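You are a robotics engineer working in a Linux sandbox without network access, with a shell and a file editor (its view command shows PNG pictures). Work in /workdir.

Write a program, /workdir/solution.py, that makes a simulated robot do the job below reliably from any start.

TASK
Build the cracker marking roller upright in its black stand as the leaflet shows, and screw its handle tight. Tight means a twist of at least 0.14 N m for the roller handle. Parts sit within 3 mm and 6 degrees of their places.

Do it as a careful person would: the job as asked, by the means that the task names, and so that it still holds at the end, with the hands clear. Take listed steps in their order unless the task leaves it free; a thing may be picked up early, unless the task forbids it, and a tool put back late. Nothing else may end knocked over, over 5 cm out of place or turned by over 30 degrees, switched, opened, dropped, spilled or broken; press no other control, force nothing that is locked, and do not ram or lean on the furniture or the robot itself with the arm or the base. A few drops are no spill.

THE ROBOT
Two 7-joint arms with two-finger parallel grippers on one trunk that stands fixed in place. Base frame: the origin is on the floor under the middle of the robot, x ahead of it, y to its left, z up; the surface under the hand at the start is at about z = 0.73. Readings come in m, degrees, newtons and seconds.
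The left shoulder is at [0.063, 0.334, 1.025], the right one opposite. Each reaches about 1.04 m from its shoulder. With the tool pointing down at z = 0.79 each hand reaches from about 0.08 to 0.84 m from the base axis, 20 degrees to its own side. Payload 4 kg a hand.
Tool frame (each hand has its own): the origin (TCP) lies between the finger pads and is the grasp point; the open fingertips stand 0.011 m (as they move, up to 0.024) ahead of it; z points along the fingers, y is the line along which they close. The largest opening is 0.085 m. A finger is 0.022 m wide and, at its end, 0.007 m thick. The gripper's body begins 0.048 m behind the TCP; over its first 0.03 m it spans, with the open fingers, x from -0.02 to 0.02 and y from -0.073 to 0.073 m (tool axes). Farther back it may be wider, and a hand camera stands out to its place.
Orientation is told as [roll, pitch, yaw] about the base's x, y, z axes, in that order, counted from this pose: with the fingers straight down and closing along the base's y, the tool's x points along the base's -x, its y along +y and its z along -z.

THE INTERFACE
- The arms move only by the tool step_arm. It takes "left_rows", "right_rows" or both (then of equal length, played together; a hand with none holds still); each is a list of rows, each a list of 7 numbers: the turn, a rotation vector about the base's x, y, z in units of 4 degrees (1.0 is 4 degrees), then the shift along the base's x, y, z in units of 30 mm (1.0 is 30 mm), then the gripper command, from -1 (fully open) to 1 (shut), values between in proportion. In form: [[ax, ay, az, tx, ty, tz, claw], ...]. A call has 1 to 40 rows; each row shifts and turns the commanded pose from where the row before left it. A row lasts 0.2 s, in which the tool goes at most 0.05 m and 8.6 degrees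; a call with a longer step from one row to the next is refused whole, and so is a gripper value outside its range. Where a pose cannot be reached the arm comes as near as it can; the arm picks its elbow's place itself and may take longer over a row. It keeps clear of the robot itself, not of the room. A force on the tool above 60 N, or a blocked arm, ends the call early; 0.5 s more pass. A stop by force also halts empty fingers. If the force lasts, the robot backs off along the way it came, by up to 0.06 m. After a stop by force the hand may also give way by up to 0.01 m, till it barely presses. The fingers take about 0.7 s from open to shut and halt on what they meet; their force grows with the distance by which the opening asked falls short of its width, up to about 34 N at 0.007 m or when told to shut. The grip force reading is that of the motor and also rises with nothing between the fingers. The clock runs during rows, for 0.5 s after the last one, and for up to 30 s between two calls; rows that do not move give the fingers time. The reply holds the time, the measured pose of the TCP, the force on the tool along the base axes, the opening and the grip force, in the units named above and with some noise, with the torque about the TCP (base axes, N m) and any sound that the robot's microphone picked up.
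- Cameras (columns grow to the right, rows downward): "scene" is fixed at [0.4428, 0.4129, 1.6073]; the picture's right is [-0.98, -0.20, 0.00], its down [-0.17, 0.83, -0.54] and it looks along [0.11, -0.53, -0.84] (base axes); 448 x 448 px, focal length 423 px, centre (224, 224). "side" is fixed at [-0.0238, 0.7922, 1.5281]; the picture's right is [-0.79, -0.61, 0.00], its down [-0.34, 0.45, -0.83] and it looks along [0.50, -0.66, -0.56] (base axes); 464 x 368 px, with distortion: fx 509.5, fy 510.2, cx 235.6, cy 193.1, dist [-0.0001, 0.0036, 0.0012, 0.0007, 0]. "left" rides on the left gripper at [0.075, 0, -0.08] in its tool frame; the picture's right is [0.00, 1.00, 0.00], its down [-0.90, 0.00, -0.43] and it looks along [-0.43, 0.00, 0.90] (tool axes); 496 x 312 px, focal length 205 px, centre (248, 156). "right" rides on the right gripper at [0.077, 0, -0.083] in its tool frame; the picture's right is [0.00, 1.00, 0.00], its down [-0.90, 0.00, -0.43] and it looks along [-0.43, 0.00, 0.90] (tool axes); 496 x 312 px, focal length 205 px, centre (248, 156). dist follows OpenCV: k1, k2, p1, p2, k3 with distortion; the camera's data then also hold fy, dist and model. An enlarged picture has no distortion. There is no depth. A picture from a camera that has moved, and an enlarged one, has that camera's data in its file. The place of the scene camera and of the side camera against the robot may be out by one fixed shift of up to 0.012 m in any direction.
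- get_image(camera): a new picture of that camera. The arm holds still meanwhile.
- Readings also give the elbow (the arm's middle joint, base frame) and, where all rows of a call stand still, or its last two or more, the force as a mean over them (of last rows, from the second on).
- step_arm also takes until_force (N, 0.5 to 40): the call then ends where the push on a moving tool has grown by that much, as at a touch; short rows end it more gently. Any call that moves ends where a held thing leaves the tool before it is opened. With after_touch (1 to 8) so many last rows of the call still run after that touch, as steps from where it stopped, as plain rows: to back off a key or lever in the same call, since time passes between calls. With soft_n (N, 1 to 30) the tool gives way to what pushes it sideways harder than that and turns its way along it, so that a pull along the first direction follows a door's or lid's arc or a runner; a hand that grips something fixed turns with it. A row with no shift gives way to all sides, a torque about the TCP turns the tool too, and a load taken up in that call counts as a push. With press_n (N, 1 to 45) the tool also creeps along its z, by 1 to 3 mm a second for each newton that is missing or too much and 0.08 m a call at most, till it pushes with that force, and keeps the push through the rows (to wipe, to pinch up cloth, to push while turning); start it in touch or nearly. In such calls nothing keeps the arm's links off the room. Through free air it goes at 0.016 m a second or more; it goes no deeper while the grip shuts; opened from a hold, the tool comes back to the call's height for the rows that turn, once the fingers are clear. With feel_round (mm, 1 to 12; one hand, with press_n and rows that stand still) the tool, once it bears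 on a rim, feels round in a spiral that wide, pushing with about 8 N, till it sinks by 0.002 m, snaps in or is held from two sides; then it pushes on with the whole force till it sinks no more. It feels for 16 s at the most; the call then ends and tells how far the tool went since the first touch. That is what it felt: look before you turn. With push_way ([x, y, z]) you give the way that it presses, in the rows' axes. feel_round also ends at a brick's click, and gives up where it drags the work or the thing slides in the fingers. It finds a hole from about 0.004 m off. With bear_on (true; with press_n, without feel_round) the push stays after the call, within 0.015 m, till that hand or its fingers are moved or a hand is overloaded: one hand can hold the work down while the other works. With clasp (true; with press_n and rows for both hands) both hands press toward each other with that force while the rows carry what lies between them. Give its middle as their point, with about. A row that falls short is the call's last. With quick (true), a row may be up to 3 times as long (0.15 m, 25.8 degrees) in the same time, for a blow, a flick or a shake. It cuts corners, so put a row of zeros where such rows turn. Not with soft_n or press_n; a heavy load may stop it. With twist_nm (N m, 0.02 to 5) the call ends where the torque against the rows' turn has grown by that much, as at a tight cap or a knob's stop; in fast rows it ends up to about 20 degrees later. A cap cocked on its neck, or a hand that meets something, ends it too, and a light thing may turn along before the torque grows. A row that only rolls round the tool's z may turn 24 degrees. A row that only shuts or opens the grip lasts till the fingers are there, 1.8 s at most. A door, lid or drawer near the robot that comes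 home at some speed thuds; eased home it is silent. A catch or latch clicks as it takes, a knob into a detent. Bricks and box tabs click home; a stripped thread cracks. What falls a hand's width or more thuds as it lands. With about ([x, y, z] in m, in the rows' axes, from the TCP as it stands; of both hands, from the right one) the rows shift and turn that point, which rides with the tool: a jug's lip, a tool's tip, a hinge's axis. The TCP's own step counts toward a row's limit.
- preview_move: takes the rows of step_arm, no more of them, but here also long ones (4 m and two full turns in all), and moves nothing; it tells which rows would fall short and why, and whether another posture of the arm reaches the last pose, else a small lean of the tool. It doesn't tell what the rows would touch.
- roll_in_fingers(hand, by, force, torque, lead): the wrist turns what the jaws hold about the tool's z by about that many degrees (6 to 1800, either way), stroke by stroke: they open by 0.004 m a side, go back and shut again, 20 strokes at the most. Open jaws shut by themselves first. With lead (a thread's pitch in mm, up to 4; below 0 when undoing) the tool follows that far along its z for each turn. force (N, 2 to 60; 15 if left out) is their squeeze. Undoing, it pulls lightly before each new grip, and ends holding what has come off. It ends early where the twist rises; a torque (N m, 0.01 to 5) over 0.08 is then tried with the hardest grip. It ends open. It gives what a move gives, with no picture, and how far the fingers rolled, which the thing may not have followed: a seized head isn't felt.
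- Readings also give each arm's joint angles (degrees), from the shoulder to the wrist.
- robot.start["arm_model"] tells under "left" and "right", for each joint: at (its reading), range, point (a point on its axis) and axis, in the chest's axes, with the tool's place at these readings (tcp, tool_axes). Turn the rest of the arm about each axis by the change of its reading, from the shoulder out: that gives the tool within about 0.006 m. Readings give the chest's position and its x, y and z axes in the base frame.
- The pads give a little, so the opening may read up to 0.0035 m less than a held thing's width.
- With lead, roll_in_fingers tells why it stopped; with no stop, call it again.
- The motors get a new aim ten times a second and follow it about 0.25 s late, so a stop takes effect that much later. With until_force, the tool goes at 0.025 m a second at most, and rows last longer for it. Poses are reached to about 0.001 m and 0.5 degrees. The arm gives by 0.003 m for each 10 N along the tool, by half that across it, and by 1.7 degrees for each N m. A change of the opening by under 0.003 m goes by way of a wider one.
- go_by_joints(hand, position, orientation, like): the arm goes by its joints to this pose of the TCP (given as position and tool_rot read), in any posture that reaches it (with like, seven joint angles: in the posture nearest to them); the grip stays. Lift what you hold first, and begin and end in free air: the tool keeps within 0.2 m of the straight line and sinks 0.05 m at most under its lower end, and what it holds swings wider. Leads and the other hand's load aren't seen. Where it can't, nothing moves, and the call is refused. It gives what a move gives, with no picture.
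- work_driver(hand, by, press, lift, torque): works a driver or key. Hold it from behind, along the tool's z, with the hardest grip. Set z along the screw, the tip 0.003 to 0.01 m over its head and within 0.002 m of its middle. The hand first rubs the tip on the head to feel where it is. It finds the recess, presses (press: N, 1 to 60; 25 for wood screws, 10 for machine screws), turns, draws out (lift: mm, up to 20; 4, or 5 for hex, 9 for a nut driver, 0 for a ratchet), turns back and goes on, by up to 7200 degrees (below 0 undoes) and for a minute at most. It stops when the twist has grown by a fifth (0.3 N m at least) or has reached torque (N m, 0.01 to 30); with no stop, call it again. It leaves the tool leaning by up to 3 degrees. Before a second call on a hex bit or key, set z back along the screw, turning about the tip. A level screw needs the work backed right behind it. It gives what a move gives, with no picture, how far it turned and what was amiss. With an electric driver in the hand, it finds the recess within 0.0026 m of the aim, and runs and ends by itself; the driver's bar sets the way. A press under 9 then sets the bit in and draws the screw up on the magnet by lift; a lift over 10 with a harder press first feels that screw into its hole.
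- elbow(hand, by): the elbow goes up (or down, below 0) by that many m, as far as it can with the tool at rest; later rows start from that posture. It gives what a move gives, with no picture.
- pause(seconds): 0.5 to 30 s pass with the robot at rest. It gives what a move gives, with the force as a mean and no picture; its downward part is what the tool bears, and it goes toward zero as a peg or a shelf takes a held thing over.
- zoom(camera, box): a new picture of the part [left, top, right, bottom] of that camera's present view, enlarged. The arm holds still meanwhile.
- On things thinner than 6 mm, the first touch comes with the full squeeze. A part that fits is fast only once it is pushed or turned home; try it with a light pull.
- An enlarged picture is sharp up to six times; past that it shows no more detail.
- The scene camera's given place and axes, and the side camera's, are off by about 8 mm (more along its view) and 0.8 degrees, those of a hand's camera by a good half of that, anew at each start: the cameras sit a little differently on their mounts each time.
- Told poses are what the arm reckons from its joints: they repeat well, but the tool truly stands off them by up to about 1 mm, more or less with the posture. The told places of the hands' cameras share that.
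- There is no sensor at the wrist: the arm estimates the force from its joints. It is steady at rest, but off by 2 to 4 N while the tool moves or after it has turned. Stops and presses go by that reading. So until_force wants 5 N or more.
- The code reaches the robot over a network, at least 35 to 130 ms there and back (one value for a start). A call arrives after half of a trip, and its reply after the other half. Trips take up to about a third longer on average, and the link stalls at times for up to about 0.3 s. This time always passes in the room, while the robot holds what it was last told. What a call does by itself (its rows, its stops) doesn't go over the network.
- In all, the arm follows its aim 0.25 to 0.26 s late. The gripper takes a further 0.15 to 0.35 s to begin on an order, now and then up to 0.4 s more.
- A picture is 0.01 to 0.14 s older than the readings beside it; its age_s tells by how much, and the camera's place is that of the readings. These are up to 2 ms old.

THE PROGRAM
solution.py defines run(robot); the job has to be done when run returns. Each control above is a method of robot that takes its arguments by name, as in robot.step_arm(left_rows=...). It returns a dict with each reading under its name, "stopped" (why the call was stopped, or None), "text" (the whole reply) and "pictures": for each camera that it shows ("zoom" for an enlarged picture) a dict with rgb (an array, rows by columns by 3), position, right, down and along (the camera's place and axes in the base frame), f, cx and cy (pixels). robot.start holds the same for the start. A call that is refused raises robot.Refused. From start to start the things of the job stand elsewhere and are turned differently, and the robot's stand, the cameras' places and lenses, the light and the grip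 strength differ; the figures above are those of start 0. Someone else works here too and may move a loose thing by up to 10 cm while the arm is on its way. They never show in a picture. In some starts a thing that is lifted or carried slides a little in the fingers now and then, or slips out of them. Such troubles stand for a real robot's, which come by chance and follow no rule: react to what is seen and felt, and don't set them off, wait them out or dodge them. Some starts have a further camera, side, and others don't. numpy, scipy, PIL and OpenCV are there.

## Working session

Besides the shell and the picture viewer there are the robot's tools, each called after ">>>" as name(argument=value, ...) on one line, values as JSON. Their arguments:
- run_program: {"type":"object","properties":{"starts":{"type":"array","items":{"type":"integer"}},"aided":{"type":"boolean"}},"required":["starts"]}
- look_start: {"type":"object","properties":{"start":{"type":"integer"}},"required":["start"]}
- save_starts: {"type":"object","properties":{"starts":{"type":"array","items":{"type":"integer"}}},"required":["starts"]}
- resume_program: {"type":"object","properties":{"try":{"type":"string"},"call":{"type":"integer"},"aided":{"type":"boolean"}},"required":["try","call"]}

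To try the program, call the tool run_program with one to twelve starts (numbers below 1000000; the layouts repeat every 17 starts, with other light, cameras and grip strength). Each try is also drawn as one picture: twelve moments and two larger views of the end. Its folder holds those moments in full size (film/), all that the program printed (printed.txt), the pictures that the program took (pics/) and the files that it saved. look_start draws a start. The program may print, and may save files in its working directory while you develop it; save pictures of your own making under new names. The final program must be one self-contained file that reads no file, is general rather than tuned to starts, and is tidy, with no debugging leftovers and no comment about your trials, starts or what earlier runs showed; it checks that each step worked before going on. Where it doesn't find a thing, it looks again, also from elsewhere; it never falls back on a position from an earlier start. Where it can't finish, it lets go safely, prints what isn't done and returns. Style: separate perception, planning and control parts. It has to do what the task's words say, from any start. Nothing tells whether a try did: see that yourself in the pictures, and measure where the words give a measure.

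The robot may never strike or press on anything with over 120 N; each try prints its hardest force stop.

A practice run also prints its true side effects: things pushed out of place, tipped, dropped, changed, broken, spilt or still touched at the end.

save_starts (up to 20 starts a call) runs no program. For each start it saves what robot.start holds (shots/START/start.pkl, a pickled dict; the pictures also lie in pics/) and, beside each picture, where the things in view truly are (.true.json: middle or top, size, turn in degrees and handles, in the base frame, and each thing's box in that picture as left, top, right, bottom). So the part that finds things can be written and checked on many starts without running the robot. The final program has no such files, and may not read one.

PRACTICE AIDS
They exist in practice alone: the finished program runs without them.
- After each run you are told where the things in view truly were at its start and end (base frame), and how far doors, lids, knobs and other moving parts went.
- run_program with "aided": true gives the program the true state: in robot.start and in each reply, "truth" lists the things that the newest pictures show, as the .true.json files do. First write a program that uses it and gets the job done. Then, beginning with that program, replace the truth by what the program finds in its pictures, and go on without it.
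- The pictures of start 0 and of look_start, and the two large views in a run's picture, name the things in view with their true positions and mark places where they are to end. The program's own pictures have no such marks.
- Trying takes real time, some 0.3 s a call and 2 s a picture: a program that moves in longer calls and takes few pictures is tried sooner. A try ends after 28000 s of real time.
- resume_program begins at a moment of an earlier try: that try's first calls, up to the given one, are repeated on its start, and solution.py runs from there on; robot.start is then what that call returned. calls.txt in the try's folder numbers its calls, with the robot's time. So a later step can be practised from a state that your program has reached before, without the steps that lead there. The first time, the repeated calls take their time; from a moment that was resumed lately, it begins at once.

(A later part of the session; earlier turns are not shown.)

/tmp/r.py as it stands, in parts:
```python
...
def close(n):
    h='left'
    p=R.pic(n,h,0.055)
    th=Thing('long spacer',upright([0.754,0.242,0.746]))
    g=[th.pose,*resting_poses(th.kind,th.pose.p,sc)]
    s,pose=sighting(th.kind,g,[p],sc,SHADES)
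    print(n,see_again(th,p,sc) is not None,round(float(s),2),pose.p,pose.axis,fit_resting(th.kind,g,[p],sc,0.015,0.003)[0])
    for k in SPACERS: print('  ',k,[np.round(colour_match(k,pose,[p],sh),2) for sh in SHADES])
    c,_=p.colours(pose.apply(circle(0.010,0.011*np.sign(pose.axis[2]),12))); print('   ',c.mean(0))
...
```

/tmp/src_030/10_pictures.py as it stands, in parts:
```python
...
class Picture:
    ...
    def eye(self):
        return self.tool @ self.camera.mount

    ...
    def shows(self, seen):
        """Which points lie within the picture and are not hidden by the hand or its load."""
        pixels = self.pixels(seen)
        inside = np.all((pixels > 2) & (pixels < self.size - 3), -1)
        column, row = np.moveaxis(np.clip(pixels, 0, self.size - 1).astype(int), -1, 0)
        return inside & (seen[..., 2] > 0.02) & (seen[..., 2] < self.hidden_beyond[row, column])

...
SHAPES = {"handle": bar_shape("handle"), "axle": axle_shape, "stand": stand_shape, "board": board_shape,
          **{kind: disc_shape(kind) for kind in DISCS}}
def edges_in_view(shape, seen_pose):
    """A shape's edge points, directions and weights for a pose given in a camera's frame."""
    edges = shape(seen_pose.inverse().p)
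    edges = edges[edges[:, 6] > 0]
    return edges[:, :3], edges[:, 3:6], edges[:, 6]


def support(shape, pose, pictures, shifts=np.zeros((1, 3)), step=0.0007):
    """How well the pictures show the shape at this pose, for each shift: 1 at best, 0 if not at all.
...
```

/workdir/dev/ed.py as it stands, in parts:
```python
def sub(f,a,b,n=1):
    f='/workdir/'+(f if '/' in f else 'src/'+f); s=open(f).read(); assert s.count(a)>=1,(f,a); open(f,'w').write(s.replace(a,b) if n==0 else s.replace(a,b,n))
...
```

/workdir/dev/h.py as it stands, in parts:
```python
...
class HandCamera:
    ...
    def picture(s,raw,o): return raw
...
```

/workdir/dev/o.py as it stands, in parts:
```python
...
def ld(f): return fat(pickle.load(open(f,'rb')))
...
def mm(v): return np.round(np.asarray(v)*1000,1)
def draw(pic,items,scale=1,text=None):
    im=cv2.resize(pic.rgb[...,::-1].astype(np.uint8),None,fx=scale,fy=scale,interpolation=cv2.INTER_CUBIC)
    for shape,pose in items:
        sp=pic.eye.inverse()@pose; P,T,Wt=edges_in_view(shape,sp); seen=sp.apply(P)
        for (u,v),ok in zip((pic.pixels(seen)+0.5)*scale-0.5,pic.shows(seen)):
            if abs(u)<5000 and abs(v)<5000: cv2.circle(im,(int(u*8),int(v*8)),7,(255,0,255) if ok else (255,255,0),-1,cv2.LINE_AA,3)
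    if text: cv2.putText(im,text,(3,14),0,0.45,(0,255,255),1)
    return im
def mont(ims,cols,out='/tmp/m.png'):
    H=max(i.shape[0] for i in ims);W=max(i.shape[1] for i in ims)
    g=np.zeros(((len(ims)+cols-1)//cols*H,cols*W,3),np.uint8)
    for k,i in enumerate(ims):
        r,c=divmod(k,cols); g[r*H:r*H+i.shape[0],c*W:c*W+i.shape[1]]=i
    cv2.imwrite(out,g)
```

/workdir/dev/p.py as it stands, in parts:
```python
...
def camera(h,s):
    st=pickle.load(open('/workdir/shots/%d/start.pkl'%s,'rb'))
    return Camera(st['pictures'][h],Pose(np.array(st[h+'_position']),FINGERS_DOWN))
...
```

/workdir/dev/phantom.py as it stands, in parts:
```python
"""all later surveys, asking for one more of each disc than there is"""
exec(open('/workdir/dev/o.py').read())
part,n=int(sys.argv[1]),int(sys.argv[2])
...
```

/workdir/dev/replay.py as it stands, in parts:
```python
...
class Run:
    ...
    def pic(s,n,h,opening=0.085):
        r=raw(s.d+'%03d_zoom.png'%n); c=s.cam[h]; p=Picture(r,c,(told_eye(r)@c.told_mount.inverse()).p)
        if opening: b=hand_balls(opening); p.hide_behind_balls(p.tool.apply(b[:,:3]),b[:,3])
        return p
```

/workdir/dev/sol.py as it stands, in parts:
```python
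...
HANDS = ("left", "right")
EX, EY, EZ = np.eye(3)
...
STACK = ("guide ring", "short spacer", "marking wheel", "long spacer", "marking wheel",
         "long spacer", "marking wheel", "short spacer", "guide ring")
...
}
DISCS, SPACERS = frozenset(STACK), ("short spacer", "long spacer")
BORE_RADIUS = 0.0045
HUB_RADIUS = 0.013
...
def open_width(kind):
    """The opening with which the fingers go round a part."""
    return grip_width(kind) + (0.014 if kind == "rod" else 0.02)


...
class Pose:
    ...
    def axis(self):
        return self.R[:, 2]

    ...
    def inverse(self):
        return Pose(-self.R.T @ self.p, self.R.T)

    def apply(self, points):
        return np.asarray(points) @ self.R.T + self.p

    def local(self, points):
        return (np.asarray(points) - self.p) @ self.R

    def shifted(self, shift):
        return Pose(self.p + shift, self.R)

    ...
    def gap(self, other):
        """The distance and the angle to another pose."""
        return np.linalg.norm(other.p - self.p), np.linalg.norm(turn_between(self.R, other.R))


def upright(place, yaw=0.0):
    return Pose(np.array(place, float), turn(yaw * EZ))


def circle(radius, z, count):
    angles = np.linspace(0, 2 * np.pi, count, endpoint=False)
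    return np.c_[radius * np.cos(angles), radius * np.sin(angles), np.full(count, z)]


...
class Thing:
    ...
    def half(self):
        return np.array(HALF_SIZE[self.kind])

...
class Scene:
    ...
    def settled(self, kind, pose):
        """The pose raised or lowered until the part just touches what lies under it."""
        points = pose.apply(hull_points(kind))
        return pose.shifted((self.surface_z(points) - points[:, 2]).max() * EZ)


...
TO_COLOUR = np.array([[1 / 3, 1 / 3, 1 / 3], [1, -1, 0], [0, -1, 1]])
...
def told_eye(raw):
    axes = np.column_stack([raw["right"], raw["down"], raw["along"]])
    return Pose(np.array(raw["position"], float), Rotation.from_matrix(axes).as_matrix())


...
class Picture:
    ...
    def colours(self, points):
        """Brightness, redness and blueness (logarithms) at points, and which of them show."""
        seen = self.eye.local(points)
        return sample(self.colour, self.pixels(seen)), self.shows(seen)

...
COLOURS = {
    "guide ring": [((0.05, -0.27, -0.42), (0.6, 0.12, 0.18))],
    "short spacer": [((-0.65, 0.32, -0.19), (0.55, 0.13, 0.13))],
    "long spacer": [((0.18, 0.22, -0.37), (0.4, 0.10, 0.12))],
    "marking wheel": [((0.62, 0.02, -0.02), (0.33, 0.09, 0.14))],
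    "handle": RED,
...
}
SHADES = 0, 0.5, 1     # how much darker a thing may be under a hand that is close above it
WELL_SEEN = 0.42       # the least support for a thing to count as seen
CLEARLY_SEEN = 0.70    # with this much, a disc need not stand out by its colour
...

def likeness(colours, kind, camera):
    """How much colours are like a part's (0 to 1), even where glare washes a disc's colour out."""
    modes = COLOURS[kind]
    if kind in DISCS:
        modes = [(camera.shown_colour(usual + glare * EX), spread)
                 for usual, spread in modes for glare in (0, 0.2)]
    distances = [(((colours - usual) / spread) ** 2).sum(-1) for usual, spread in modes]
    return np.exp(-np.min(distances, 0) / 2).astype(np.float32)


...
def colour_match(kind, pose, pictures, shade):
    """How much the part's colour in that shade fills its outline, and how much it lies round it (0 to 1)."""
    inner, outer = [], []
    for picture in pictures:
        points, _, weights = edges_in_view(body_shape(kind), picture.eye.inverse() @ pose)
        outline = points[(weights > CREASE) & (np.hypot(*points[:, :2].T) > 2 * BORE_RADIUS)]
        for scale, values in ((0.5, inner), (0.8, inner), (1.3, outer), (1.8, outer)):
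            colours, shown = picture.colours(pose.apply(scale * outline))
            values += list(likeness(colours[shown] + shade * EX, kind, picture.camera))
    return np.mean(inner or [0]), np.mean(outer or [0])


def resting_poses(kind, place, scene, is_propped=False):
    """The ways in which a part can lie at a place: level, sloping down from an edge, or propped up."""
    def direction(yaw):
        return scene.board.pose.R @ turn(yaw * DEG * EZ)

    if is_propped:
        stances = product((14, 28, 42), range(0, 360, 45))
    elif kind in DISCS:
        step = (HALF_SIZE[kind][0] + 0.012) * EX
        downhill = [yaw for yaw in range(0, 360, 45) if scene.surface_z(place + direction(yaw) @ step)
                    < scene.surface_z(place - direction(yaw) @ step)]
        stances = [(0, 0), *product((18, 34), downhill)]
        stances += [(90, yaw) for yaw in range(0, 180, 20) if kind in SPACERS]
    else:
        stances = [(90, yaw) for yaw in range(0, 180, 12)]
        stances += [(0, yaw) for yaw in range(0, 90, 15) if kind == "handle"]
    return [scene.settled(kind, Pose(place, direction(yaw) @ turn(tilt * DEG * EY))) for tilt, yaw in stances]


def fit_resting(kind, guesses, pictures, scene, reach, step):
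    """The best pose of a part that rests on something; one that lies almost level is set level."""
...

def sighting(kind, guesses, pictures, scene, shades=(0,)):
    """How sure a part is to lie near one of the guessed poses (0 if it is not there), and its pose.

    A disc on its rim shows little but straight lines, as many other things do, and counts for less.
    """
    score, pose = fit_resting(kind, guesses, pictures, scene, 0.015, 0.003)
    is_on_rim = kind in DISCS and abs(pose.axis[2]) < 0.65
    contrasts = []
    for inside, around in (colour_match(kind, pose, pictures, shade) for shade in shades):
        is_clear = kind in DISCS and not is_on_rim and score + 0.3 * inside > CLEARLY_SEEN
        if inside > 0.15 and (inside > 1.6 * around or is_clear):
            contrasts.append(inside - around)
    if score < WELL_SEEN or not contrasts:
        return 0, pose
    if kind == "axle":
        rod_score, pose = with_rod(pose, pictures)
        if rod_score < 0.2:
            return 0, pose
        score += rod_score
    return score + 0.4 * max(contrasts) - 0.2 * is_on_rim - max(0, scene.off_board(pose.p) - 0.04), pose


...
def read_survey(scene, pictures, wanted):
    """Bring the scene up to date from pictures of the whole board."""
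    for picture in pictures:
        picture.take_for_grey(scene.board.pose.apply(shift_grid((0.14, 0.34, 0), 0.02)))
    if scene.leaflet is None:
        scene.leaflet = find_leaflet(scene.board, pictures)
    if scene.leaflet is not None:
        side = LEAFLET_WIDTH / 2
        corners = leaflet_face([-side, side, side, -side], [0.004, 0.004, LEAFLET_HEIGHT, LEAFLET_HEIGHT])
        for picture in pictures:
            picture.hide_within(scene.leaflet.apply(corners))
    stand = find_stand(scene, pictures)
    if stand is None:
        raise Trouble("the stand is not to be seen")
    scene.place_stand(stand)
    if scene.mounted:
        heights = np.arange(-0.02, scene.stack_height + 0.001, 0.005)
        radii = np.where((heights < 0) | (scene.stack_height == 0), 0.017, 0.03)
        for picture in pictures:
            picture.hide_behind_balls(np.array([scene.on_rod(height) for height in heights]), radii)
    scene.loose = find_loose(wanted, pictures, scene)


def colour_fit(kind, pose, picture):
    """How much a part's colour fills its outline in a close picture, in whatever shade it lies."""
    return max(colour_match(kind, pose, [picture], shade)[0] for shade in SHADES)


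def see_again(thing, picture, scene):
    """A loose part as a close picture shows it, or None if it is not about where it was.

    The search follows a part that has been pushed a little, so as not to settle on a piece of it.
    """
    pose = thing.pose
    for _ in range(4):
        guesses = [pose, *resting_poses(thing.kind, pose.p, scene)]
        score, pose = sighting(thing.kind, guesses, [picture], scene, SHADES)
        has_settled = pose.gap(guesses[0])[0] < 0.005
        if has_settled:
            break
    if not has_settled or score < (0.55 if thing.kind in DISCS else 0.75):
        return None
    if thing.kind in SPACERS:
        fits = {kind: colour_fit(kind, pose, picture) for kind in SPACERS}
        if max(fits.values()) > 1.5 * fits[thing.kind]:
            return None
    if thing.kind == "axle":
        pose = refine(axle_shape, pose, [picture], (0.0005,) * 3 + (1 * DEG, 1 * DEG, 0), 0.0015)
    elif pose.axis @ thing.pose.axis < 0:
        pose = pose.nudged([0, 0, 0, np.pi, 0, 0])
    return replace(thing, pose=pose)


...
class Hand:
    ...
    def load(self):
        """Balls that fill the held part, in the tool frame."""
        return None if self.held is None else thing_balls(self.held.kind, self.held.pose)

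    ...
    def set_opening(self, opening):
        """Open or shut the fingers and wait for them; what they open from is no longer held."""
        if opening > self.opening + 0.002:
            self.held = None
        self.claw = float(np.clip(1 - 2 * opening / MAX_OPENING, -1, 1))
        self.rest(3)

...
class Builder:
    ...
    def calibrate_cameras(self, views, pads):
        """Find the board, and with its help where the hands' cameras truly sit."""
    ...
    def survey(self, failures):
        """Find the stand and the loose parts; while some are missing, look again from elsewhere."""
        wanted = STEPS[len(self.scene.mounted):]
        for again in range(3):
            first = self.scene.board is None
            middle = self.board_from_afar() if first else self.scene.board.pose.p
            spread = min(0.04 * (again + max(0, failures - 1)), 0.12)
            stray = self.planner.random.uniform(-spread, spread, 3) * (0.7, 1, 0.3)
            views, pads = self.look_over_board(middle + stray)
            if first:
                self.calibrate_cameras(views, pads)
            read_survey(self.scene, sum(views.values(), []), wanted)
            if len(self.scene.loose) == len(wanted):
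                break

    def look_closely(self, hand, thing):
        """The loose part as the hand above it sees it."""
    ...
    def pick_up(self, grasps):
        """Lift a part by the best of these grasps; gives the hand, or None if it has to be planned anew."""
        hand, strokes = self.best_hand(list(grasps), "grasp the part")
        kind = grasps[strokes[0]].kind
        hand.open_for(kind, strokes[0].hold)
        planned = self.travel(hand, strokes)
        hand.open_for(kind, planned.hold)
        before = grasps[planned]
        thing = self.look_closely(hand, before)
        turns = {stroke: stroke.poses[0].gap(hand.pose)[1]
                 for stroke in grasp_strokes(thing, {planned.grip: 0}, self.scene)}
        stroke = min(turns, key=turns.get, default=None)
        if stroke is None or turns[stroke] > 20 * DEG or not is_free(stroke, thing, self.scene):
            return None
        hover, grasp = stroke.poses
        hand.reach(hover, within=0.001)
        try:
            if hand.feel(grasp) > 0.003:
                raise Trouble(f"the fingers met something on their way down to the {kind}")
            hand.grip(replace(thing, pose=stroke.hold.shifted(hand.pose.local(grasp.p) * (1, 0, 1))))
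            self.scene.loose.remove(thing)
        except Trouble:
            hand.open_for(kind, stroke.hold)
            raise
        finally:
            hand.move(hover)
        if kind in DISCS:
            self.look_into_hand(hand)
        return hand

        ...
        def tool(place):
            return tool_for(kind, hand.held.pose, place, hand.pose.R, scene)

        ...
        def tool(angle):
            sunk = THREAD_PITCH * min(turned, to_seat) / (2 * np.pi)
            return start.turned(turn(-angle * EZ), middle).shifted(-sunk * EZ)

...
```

```bash
cd /workdir && cat > /tmp/e.py <<'E'
exec(open('/workdir/dev/ed.py').read())
f='src/11_find.py'
sub(f,'''def likeness(colours, kind, camera):
    """How much colours are like a part's (0 to 1), even where glare washes a disc's colour out."""
    modes = COLOURS[kind]
''','''def likeness(colours, kind, camera, shade=0):
    """How much colours are like a part's (0 to 1), even where glare washes a disc's colour out."""
    modes = [(usual - shade * EX, spread) for usual, spread in COLOURS[kind]]
''')
sub(f,'likeness(colours[shown] + shade * EX, kind, picture.camera))','likeness(colours[shown], kind, picture.camera, shade))')
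sub(f,'def sighting(kind, guesses, pictures, scene, shades=(0,)):','def sighting(kind, guesses, pictures, scene, is_close=False):')
sub(f,'''and counts for less.
''','''and counts for less.
    From close by, the hand's shadow may lie on the part, and clear edges are enough.
''')
sub(f,'''    contrasts = []
    for inside, around in (colour_match(kind, pose, pictures, shade) for shade in shades):
''','''    contrasts = [0] if is_close and score > CLEARLY_SEEN else []
    for shade in SHADES if is_close else (0,):
        inside, around = colour_match(kind, pose, pictures, shade)
''')
sub(f,'''SHADES = 0, 0.5, 1 ''','''LOOK_ALIKE = {"short spacer": "long spacer", "long spacer": "short spacer",
              "guide ring": "marking wheel", "marking wheel": "guide ring"}
SHADES = 0, 0.5, 1 ''')
sub(f,'if kind in SPACERS]','if "spacer" in kind]')
sub('src/00_head.py','DISCS, SPACERS = frozenset(STACK), ("short spacer", "long spacer")\n','DISCS = frozenset(STACK)\n')
f='src/12_close.py'
sub(f,'[picture], scene, SHADES)','[picture], scene, is_close=True)')
sub(f,'''    if thing.kind in SPACERS:
        fits = {kind: colour_fit(kind, pose, picture) for kind in SPACERS}
        if max(fits.values()) > 1.5 * fits[thing.kind]:
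            return None
''','''    if thing.kind in DISCS:
        own, other = (colour_fit(kind, pose, picture) for kind in (thing.kind, LOOK_ALIKE[thing.kind]))
        if other > max(0.35, 1.5 * own):
            return None
''')
f='src/40_job.py'
sub(f,'''        """Find the stand and the loose parts; while some are missing, look again from elsewhere."""
''','''        """Find the stand and the loose parts; while some are missing, look again from elsewhere.

        In the last look, places at which a part was missed from close by count again.
        """
''')
sub(f,'''                self.calibrate_cameras(views, pads)
            read_survey''','''                self.calibrate_cameras(views, pads)
            if again == 2:
                self.scene.not_found.clear()
            read_survey''')
E
python3 /tmp/e.py; cat src/*.py > dev/sol.py; awk 'length>110{print FILENAME": "FNR}' src/*.py; sed -i 's/sc,SHADES)/sc,True)/; s/in SPACERS:/in ("short spacer","long spacer"):/' /tmp/r.py; python3 /tmp/r.py | grep -v "survey\|grey\|^{"; sed -n 1,40p src/12_close.py
```

```text
203 True 1.06 [0.7556 0.2426 0.7478] [0.3914 0.0008 0.9202] 0.8884530996825193
   short spacer [array([0.18, 0.22], dtype=float32), array([0.17, 0.23], dtype=float32), array([0.08, 0.15], dtype=float32)]
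   long spacer [array([0.  , 0.03], dtype=float32), array([0.34, 0.1 ], dtype=float32), array([0.59, 0.16], dtype=float32)]
    [-0.7512  0.3017 -0.4248]
245 True 1.04 [0.7559 0.2423 0.7478] [0.3518 0.0224 0.9358] 0.8893469289664199
   short spacer [array([0.16, 0.24], dtype=float32), array([0.16, 0.25], dtype=float32), array([0.08, 0.17], dtype=float32)]
   long spacer [array([0.  , 0.02], dtype=float32), array([0.31, 0.11], dtype=float32), array([0.57, 0.19], dtype=float32)]
    [-0.761   0.2991 -0.4297]
def colour_fit(kind, pose, picture):
    """How much a part's colour fills its outline in a close picture, in whatever shade it lies."""
    return max(colour_match(kind, pose, [picture], shade)[0] for shade in SHADES)


def see_again(thing, picture, scene):
    """A loose part as a close picture shows it, or None if it is not about where it was.

    The search follows a part that has been pushed a little, so as not to settle on a piece of it.
    """
    pose = thing.pose
    for _ in range(4):
        guesses = [pose, *resting_poses(thing.kind, pose.p, scene)]
        score, pose = sighting(thing.kind, guesses, [picture], scene, is_close=True)
        has_settled = pose.gap(guesses[0])[0] < 0.005
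        if has_settled:
            break
    if not has_settled or score < (0.55 if thing.kind in DISCS else 0.75):
        return None
    if thing.kind in DISCS:
        own, other = (colour_fit(kind, pose, picture) for kind in (thing.kind, LOOK_ALIKE[thing.kind]))
        if other > max(0.35, 1.5 * own):
            return None
    if thing.kind == "axle":
        pose = refine(axle_shape, pose, [picture], (0.0005,) * 3 + (1 * DEG, 1 * DEG, 0), 0.0015)
    elif pose.axis @ thing.pose.axis < 0:
        pose = pose.nudged([0, 0, 0, np.pi, 0, 0])
    return replace(thing, pose=pose)


def with_hole_found(handle, picture):
    """The handle posed with its hole at the right end, if the picture shows one of its end faces."""
    eye = handle.pose.local(picture.eye.p)
    side = np.sign(eye[2])
    end = side * handle.half[2]
    if side * unit(eye - end * EZ)[2] < 0.35 or not picture.colours(handle.pose.apply(end * EZ))[1]:
        return handle
    shifts = shift_grid((0.0015, 0.0015, 0), 0.0005) @ handle.pose.R.T
    mouth = support(lambda eye: circle_edge(0.005, end, least=32), handle.pose, [picture], shifts, 0.0005)
    is_right = (mouth.max() > 0.35) == (side < 0)
```

```bash
cd /workdir && cat > /tmp/t.py <<'E'
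exec(open('/workdir/dev/o.py').read())
ims=[]
for d in sorted(glob.glob('/workdir/runs/02[79]_*')+glob.glob('/workdir/runs/031_*')):
    if d.endswith(('029_start4007','22105')): continue
    tr=[l for l in open(d+'/printed.txt') if l.startswith('With')]
    if not tr: continue
    fs=sorted(glob.glob(d+'/pics/*zoom.png')); F=[json.load(open(f[:-4]+'.json')) for f in fs]
    sv=[abs(j['f']-307)<8 and j['position'][2]>1.05 for j in F]
    idx=[k for k in range(10,len(fs)-1) if not sv[k] and sv[k+1]]
    print(d[14:],len(tr),len(idx),[t.split(': ')[1].strip() for t in tr])
    for k,t in zip(idx,tr):
        if 'no longer' in t or 'not to be seen' in t:
            im=cv2.imread(fs[k]); s=330/max(im.shape[:2]); im=cv2.resize(im,None,fx=s,fy=s,interpolation=cv2.INTER_AREA)
            cv2.putText(im,d[14:]+' '+fs[k][-12:-9],(3,14),0,0.45,(0,255,255),1); cv2.putText(im,t[9:].split(':')[0],(3,30),0,0.45,(0,255,255),1); ims.append(im)
mont(ims,4)
E
python3 /tmp/t.py
```

```text
027_start51 2 2 ['the marking wheel has left the fingers.', 'no marking wheel is to be seen.']
027_start52 1 1 ['the fingers shut to 0.000 m, which is not the short spacer.']
027_start62 2 2 ['the guide ring has left the fingers.', 'the marking wheel has left the fingers.']
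027_start65 1 1 ['the handle is no longer where it was.']
027_start66 1 1 ['the fingers shut to 0.000 m, which is not the long spacer.']
027_start67 1 1 ['the long spacer has left the fingers.']
027_start70 3 3 ['the long spacer has left the fingers.', 'the marking wheel has left the fingers.', 'the short spacer has left the fingers.']
029_start10006 1 1 ['the handle is no longer where it was.']
029_start1007 1 1 ['the long spacer is no longer where it was.']
029_start12010 2 2 ['the guide ring has left the fingers.', 'the short spacer has left the fingers.']
029_start6001 2 2 ['the handle is no longer where it was.', 'the handle has left the fingers.']
029_start8010 1 1 ['the marking wheel is no longer where it was.']
029_start9017 5 5 ['the fingers shut to 0.000 m, which is not the short spacer.', 'the long spacer is no longer where it was.', 'the long spacer is no longer where it was.', 'the short spacer has left the fingers.', 'the guide ring has left the fingers.']
031_start23811 1 1 ['the marking wheel is no longer where it was.']
031_start28912 1 1 ['the fingers shut to 0.000 m, which is not the short spacer.']
031_start34000 1 1 ['the guide ring has left the fingers.']
031_start35713 1 1 ['the guide ring has left the fingers.']
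031_start4007 1 1 ['the marking wheel has left the fingers.']
```

View /tmp/m.png

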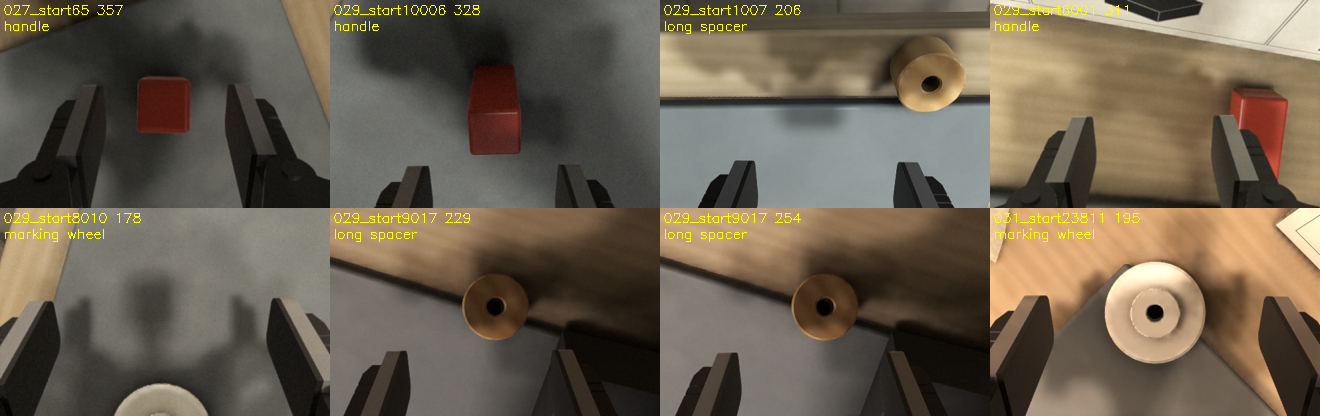

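>>> save_starts(starts=[65,10006,23811,28912,52,66,6001,8010])

```text
shots/65: start.pkl, pics/000_scene.true.json, pics/000_right.true.json, pics/000_left.true.json, pics/000_side.true.json
shots/10006: start.pkl, pics/000_scene.true.json, pics/000_right.true.json, pics/000_left.true.json, pics/000_side.true.json
shots/23811: start.pkl, pics/000_scene.true.json, pics/000_right.true.json, pics/000_left.true.json, pics/000_side.true.json
shots/28912: start.pkl, pics/000_scene.true.json, pics/000_right.true.json, pics/000_left.true.json, pics/000_side.true.json
shots/52: start.pkl, pics/000_scene.true.json, pics/000_right.true.json, pics/000_left.true.json, pics/000_side.true.json
shots/66: start.pkl, pics/000_scene.true.json, pics/000_right.true.json, pics/000_left.true.json, pics/000_side.true.json
shots/6001: start.pkl, pics/000_scene.true.json, pics/000_right.true.json, pics/000_left.true.json, pics/000_side.true.json
shots/8010: start.pkl, pics/000_scene.true.json, pics/000_right.true.json, pics/000_left.true.json, pics/000_side.true.json
```

```bash
cd /workdir && cat > /tmp/r.py <<'E'
exec(open('/workdir/dev/replay.py').read())
def truth(st,name):
    L=json.load(open('/workdir/shots/%d/pics/000_scene.true.json'%st)); L=L if isinstance(L,list) else L['things']
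    return [np.array(t['centre']) for t in L if t['name'].endswith(name)]
for run,st,n,kind in (('027_start65',65,357,'handle'),('029_start10006',10006,328,'handle'),('031_start23811',23811,195,'marking wheel'),('029_start9017',9017,229,'long spacer'),('029_start4007',4007,201,'long spacer'),('029_start1007',1007,206,'long spacer'),('029_start6001',6001,311,'handle'),('029_start8010',8010,178,'marking wheel')):
    R=Run(run,pickle.load(open('/workdir/shots/%d/start.pkl'%st,'rb'))); sc=R.scene
    for h in HANDS:
        p=R.pic(n,h,open_width(kind))
        pl=min(truth(st,kind),key=lambda c:np.linalg.norm(c-p.tool.p))
        th=Thing(kind,upright(pl))
        g=[th.pose,*resting_poses(th.kind,th.pose.p,sc)]
        s,pose=sighting(th.kind,g,[p],sc,True); seen=see_again(th,p,sc)
        print(run,h,seen and mm(seen.pose.p-pl),'sure %.2f'%s,'support %.2f'%fit_resting(th.kind,g,[p],sc,0.015,0.003)[0],*[np.round(colour_match(kind,pose,[p],sh),2) for sh in SHADES])
E
python3 /tmp/r.py; sed -i "s/if 'no longer' in t or 'not to be seen' in t:/for k in ((k,k+1,k+2,k+3,k+4) if 'shut to' in t else ()):/; s/mont(ims,4)/mont(ims,5)/; s/s=330/s=264/" /tmp/t.py; python3 /tmp/t.py >/dev/null
```

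```text
027_start65 left [-1.3 -1.4  0. ] sure 1.25 support 0.92 [0.15 0.  ] [0.49 0.  ] [0.83 0.01]
027_start65 right [-9.4 -2.2  0. ] sure 1.27 support 0.93 [0.28 0.  ] [0.69 0.  ] [0.85 0.  ]
029_start10006 left [-0.8 -1.   0. ] sure 1.18 support 0.94 [0.15 0.  ] [0.41 0.01] [0.63 0.01]
029_start10006 right [-5.1  6.2 12.7] sure 1.00 support 0.77 [0.3  0.01] [0.55 0.01] [0.58 0.01]
031_start23811 left [-0.1  0.3  0. ] sure 1.06 support 0.85 [0.1 0. ] [0.65 0.1 ] [0.56 0.39]
031_start23811 right [-2.5  4.8  0. ] sure 0.97 support 0.85 [0.3  0.02] [0.33 0.2 ] [0.11 0.33]
029_start9017 left [-7.5 -6.8 -7. ] sure 1.11 support 0.85 [0.03 0.01] [0.26 0.03] [0.7  0.05]
029_start9017 right [ 0.7 -2.2  0.7] sure 1.08 support 0.87 [0.12 0.07] [0.49 0.13] [0.69 0.15]
029_start4007 left [-0.2  0.2  0. ] sure 1.09 support 0.79 [0.04 0.  ] [0.38 0.  ] [0.78 0.01]
029_start4007 right [8.9 6.5 1.9] sure 1.05 support 0.85 [0.06 0.  ] [0.35 0.01] [0.52 0.03]
029_start1007 left None sure 0.00 support 0.12 [0.12 0.07] [0.27 0.16] [0.22 0.15]
029_start1007 right None sure 0.00 support 0.17 [0.18 0.09] [0.34 0.24] [0.25 0.26]
029_start6001 left None sure 0.00 support 0.16 [0.09 0.07] [0.05 0.05] [0.02 0.02]
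029_start6001 right [-19.4 -51.9   0. ] sure 0.00 support 0.08 [0.13 0.11] [0.1  0.09] [0.04 0.04]
029_start8010 left None sure 0.00 support 0.09 [0.06 0.08] [0.51 0.51] [0.83 0.75]
029_start8010 right None sure 0.00 support 0.10 [0.04 0.1 ] [0.5  0.56] [0.93 0.75]
```

View /tmp/m.png

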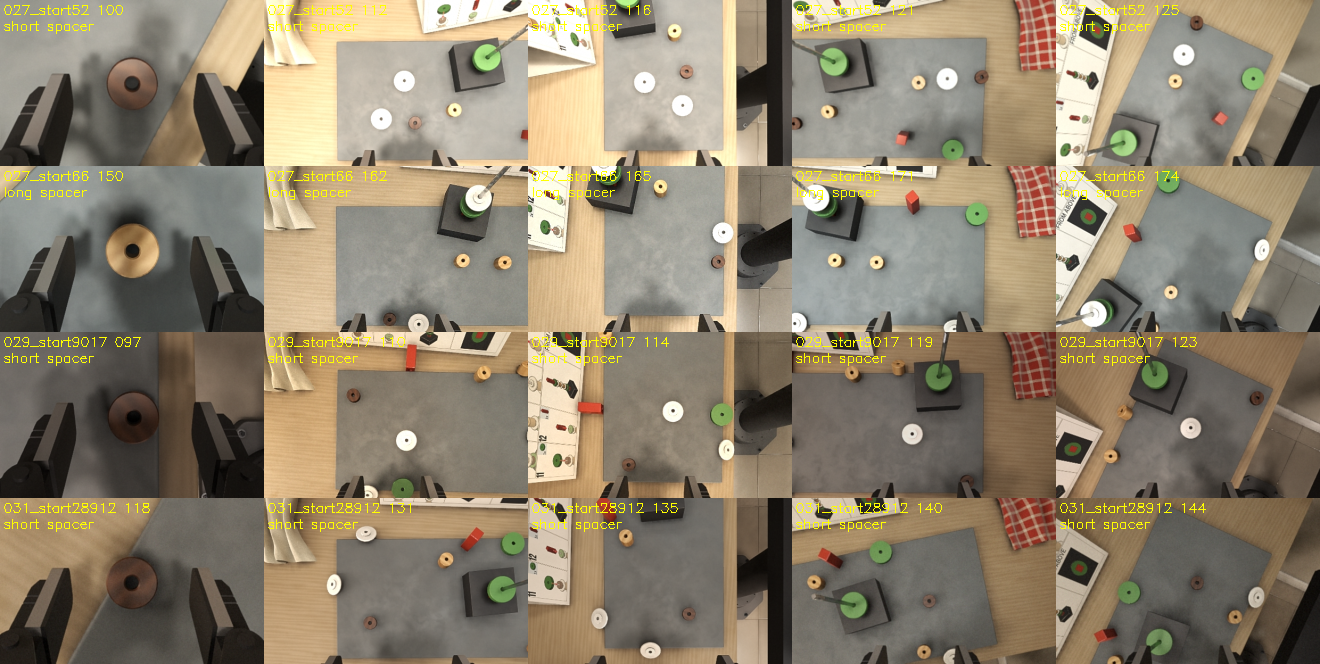

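```bash
cd /workdir && python3 - <<'E'
exec(open('/workdir/dev/ed.py').read())
sub('src/40_job.py','''        thing = self.look_closely(hand, before)
''','''        thing = self.look_closely(hand, before)
        if thing.pose.gap(before.pose)[0] > 0.015:
            return None
''')
E
cat src/*.py > dev/sol.py
cat > /tmp/cl.py <<'E'
exec(open('/workdir/dev/o.py').read())
from collections import Counter
from copy import copy
C=Counter()
fs=sorted(glob.glob('/workdir/runs/025_*/ov/*see_again.pkl'))[int(sys.argv[1])::2]
rng=np.random.default_rng(2)
def relit(pic,gain,cast,grey):
    p=copy(pic); p._directions={}; p.camera=copy(pic.camera)
    p.rgb=np.clip(pic.rgb*gain*np.array(cast,np.float32)+rng.normal(0,1.5,pic.rgb.shape),0,255).astype(np.float32); p.log=np.log(p.rgb+10)
    g=(pic.log[0,0]@TO_COLOUR.T-pic.colour[0,0])+np.array([grey,0,0]); p.camera.grey=g.astype(np.float32)
    p.colour=(p.log@TO_COLOUR.T-g).astype(np.float32); return p
for f in fs:
    thing,pic,scene=ld(f)
    true=see_again(thing,pic,scene)
    if true is None: C['gone',thing.kind]+=1; continue
    def ev(tag,kind,pose,p=pic):
        s=see_again(Thing(kind,pose),p,scene)
        r='none' if s is None else 'right' if s.pose.gap(true.pose)[0]<0.003 else 'OFF'
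        C[(tag,r)]+=1
        if r=='OFF' or (r=='none')!=(tag in('moved','wrong')) and tag!='moved': print(tag,r,kind,f[14:],s and mm(s.pose.p-true.pose.p))
    a=rng.uniform(0,6.28); d=2*thing.half[0]+0.012 if thing.kind in DISCS else 0.05
    ev('moved',thing.kind,scene.settled(thing.kind,thing.pose.shifted(d*np.array([np.cos(a),np.sin(a),0]))))
    if thing.kind in DISCS: o=LOOK_ALIKE[thing.kind]; ev('wrong',o,scene.settled(o,thing.pose))
    ev('dark',thing.kind,thing.pose,relit(pic,0.4,(1.08,1,0.92),0))
    ev('bright',thing.kind,thing.pose,relit(pic,1.5,(1,1,1),0.4))
    ev('bright shade',thing.kind,thing.pose,relit(pic,0.7,(1.05,1,0.95),0.5))
pickle.dump(C,open('/tmp/cl%s.pkl'%sys.argv[1],'wb'))
E
(python3 /tmp/cl.py 0 >/tmp/a0 & python3 /tmp/cl.py 1 >/tmp/a1; wait); cat /tmp/a0 /tmp/a1; python3 - <<'E'
import pickle
C=pickle.load(open('/tmp/cl0.pkl','rb'))+pickle.load(open('/tmp/cl1.pkl','rb'))
for k in sorted(C): print(k,C[k])
E
```

```text
moved OFF short spacer 025_start36/ov/012_see_again.pkl [52.7 13.3 11.5]
moved OFF short spacer 025_start37/ov/013_see_again.pkl [-17.3  55.3  11. ]
moved OFF short spacer 025_start6/ov/013_see_again.pkl [  3.9 -50.9  51.1]
moved OFF long spacer 025_start6/ov/033_see_again.pkl [ 58.7 -16.1   5.8]
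moved OFF short spacer 025_start9/ov/014_see_again.pkl [53.4 -0.2 10.6]
bright none guide ring 025_start12/ov/006_see_again.pkl None
moved OFF short spacer 025_start13/ov/011_see_again.pkl [54.9 -3.3  1. ]
moved OFF short spacer 025_start34/ov/011_see_again.pkl [-53.5  18.7  11.1]
moved OFF short spacer 025_start37/ov/011_see_again.pkl [-24.1  47.8  10.8]
moved OFF long spacer 025_start44/ov/025_see_again.pkl [-50.7  27.2   6.3]
('bright', 'none') 1
('bright', 'right') 130
('bright shade', 'right') 131
('dark', 'right') 131
('gone', 'long spacer') 3
('moved', 'OFF') 9
('moved', 'none') 116
('moved', 'right') 6
('wrong', 'none') 105
```

```bash
cd /workdir && cat > /tmp/c3.py <<'E'
exec(open('/workdir/dev/o.py').read())
fs=sorted(glob.glob('/workdir/runs/025_*/ov/*see_again.pkl'))[int(sys.argv[1])::2]
rng=np.random.default_rng(2); ims=[]
for f in fs:
    thing,pic,scene=ld(f)
    if 'spacer' not in thing.kind: continue
    for k in range(3):
        a=rng.uniform(0,6.28); d=0.046
        s=see_again(Thing(thing.kind,scene.settled(thing.kind,thing.pose.shifted(d*np.array([np.cos(a),np.sin(a),0])))),pic,scene)
        if s and s.pose.gap(thing.pose)[0]>0.01:
            sh=SHAPES[thing.kind]; P,_,_=edges_in_view(sh,pic.eye.inverse()@s.pose); shown=pic.shows(pic.eye.local(s.pose.apply(P))).mean()
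            print(f[14:],thing.kind,'axis z %.2f support %.2f shown %.2f'%(s.pose.axis[2],support(sh,s.pose,[pic])[0],shown),*[np.round(colour_match(thing.kind,s.pose,[pic],x),2) for x in SHADES])
            ims.append(cv2.resize(draw(pic,[(sh,s.pose)]),None,fx=0.65,fy=0.65))
if ims: mont(ims[:8],4,'/tmp/m%s.png'%sys.argv[1])
E
(python3 /tmp/c3.py 0 >/tmp/a0 & python3 /tmp/c3.py 1 >/tmp/a1; wait); cat /tmp/a0 /tmp/a1; grep -n "^def support" -A22 src/10_pictures.py
```

```text
025_start12/ov/011_see_again.pkl short spacer axis z 0.16 support 0.93 shown 0.80 [0.14 0.01] [0.16 0.01] [0.1 0. ]
025_start34/ov/027_see_again.pkl long spacer axis z 0.14 support 0.87 shown 0.74 [0.   0.03] [0.   0.22] [0.   0.35]
025_start36/ov/012_see_again.pkl short spacer axis z 0.14 support 0.89 shown 0.77 [0.02 0.02] [0.06 0.02] [0.07 0.01]
025_start37/ov/013_see_again.pkl short spacer axis z 0.17 support 0.91 shown 0.80 [0.09 0.09] [0.16 0.04] [0.15 0.01]
025_start37/ov/023_see_again.pkl long spacer axis z 0.16 support 0.77 shown 0.69 [0. 0.] [0. 0.] [0. 0.]
025_start41/ov/011_see_again.pkl short spacer axis z 0.13 support 0.75 shown 0.68 [0.06 0.39] [0.08 0.15] [0.07 0.03]
025_start41/ov/021_see_again.pkl long spacer axis z 0.17 support 0.76 shown 0.68 [0.   0.08] [0.   0.06] [0.   0.03]
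025_start44/ov/012_see_again.pkl short spacer axis z 0.17 support 0.97 shown 0.79 [0.39 0.21] [0.35 0.05] [0.16 0.01]
025_start44/ov/012_see_again.pkl short spacer axis z 0.15 support 0.89 shown 0.71 [0.5  0.29] [0.54 0.08] [0.31 0.01]
025_start44/ov/012_see_again.pkl short spacer axis z 0.07 support 0.56 shown 0.35 [0.51 0.12] [0.57 0.04] [0.36 0.  ]
025_start50/ov/011_see_again.pkl short spacer axis z 0.16 support 0.90 shown 0.74 [0.08 0.02] [0.13 0.01] [0.12 0.  ]
025_start50/ov/021_see_again.pkl long spacer axis z 0.16 support 0.84 shown 0.72 [0. 0.] [0. 0.] [0.01 0.  ]
025_start50/ov/021_see_again.pkl long spacer axis z 0.16 support 0.87 shown 0.74 [0. 0.] [0. 0.] [0.01 0.  ]
025_start50/ov/021_see_again.pkl long spacer axis z 0.16 support 0.83 shown 0.71 [0. 0.] [0. 0.] [0.02 0.  ]
025_start6/ov/013_see_again.pkl short spacer axis z 0.15 support 0.84 shown 0.74 [0.01 0.02] [0.02 0.02] [0.02 0.01]
025_start6/ov/013_see_again.pkl short spacer axis z 0.20 support 0.81 shown 0.78 [0.03 0.01] [0.02 0.01] [0.01 0.01]
025_start6/ov/023_see_again.pkl long spacer axis z 0.15 support 0.89 shown 0.74 [0. 0.] [0. 0.] [0. 0.]
025_start6/ov/023_see_again.pkl long spacer axis z 0.16 support 0.89 shown 0.75 [0.   0.03] [0.   0.02] [0. 0.]
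025_start6/ov/023_see_again.pkl long spacer axis z 0.15 support 0.85 shown 0.72 [0. 0.] [0. 0.] [0. 0.]
025_start6/ov/033_see_again.pkl long spacer axis z 0.14 support 0.75 shown 0.67 [0. 0.] [0. 0.] [0. 0.]
025_start9/ov/014_see_again.pkl short spacer axis z 0.16 support 0.90 shown 0.79 [0.01 0.02] [0.02 0.02] [0.02 0.01]
025_start9/ov/014_see_again.pkl short spacer axis z 0.15 support 0.90 shown 0.74 [0.02 0.02] [0.04 0.01] [0.05 0.01]
025_start41/ov/042_see_again.pkl short spacer axis z 0.13 support 0.79 shown 0.69 [0.11 0.02] [0.12 0.01] [0.07 0.  ]
025_start41/ov/042_see_again.pkl short spacer axis z 0.17 support 0.96 shown 0.81 [0.05 0.02] [0.07 0.01] [0.05 0.  ]
025_start44/ov/025_see_again.pkl long spacer axis z 0.15 support 0.80 shown 0.68 [0. 0.] [0.03 0.01] [0.09 0.01]
025_start44/ov/025_see_again.pkl long spacer axis z 0.00 support 0.82 shown 0.66 [0. 0.] [0. 0.] [0. 0.]
025_start9/ov/017_see_again.pkl short spacer axis z 0.15 support 0.79 shown 0.71 [0.04 0.02] [0.05 0.01] [0.04 0.01]
025_start9/ov/027_see_again.pkl long spacer axis z 0.16 support 0.89 shown 0.71 [0.   0.12] [0.   0.41] [0.   0.43]
025_start9/ov/047_see_again.pkl short spacer axis z 0.15 support 0.87 shown 0.72 [0.04 0.21] [0.05 0.15] [0.03 0.05]
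025_start9/ov/047_see_again.pkl short spacer axis z 0.14 support 0.82 shown 0.74 [0.05 0.22] [0.07 0.16] [0.05 0.05]
304:def support(shape, pose, pictures, shifts=np.zeros((1, 3)), step=0.0007):
305-    """How well the pictures show the shape at this pose, for each shift: 1 at best, 0 if not at all.
306-
307-    A shape of which no picture has at least half in view gets less.
308-    """
309-    agreed, shown, in_view = np.zeros((3, len(shifts)))
310-    for picture in pictures:
311-        eye = picture.eye
312-        seen_pose = eye.inverse() @ pose
313-        points, tangents, all_weights = edges_in_view(shape, seen_pose)
314-        seen = seen_pose.apply(points) + (shifts @ eye.R)[:, None]
315-        weights = all_weights * picture.shows(seen)
316-        if weights.any():
317-            normals = picture.normals(seen_pose.apply(points), tangents @ seen_pose.R.T)
318-            blur = 0.5 * step * picture.f / np.median(seen[0, :, 2])
319-            agreed += (weights * picture.agreement(picture.pixels(seen), normals, max(blur, 0.8))).sum(1)
320-            shown += weights.sum(1)
321-            in_view = np.maximum(in_view, weights.sum(1) / all_weights.sum())
322-    return agreed / np.maximum(shown, 1e-6) * np.minimum(2 * in_view, 1)
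323-
324-
325-def shift_grid(reach, step):
326-    """Shifts up to reach = (x, y, z), a step apart."""
```

View /tmp/m0.png

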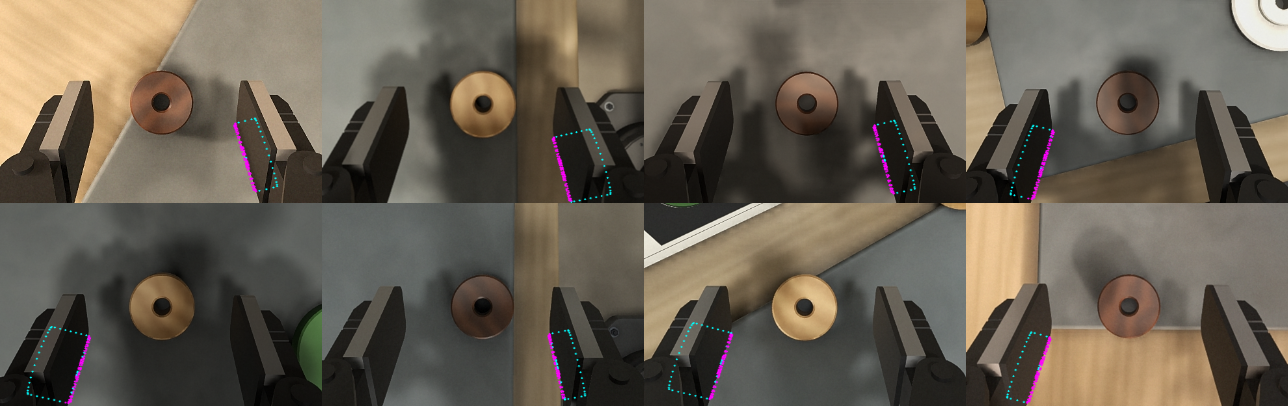

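```bash
cd /workdir && python3 - <<'E'
exec(open('/workdir/dev/ed.py').read())
sub('src/11_find.py','contrasts = [0] if is_close and score > CLEARLY_SEEN else []','contrasts = [0] if is_close and not is_on_rim and score > CLEARLY_SEEN else []')
sub('src/11_find.py','''    A disc on its rim shows little but straight lines, as many other things do, and counts for less.
    From close by, the hand's shadow may lie on the part, and clear edges are enough.
''','''    From close by, the hand's shadow may lie on the part, and clear edges are enough. But a disc
    on its rim shows little but straight lines, as many other things do, and counts for less.
''')
E
cat src/*.py > dev/sol.py; (python3 /tmp/c3.py 0 >/tmp/a0 & python3 /tmp/c3.py 1 >/tmp/a1; wait); cat /tmp/a0 /tmp/a1
cat > /tmp/c4.py <<'E'
exec(open('/tmp/cl.py').read().split('for f in fs:')[0])
thing,pic,scene=ld('/workdir/runs/025_start12/ov/006_see_again.pkl')
true=see_again(thing,pic,scene); ims=[]
for g in (1,1.25,1.5):
    p=relit(pic,g,(1,1,1),np.log(g)); print(g,p.camera.grey,[round(float(colour_fit(k,true.pose,p)),2) for k in ('guide ring','marking wheel')],p.colours(true.pose.apply(circle(0.02,0.005,12)))[0].mean(0)); ims.append(draw(p,[]))
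mont(ims,3)
E
python3 /tmp/c4.py 0
```

```text
025_start12/ov/011_see_again.pkl short spacer axis z 0.16 support 0.93 shown 0.80 [0.14 0.01] [0.16 0.01] [0.1 0. ]
025_start37/ov/013_see_again.pkl short spacer axis z 0.17 support 0.91 shown 0.80 [0.09 0.09] [0.16 0.04] [0.15 0.01]
025_start44/ov/012_see_again.pkl short spacer axis z 0.17 support 0.97 shown 0.79 [0.39 0.21] [0.35 0.05] [0.16 0.01]
025_start44/ov/012_see_again.pkl short spacer axis z 0.15 support 0.89 shown 0.71 [0.5  0.29] [0.54 0.08] [0.31 0.01]
025_start44/ov/012_see_again.pkl short spacer axis z 0.07 support 0.56 shown 0.35 [0.51 0.12] [0.57 0.04] [0.36 0.  ]
1 [ 4.7101  0.0638 -0.1013] [0.69, 0.01] [ 0.4749 -0.2226 -0.3054]
1.25 [ 4.9332  0.0638 -0.1013] [0.65, 0.03] [ 0.4608 -0.2121 -0.2967]
1.5 [ 5.1156  0.0638 -0.1013] [0.11, 0.48] [ 0.3872 -0.0643 -0.129 ]
```

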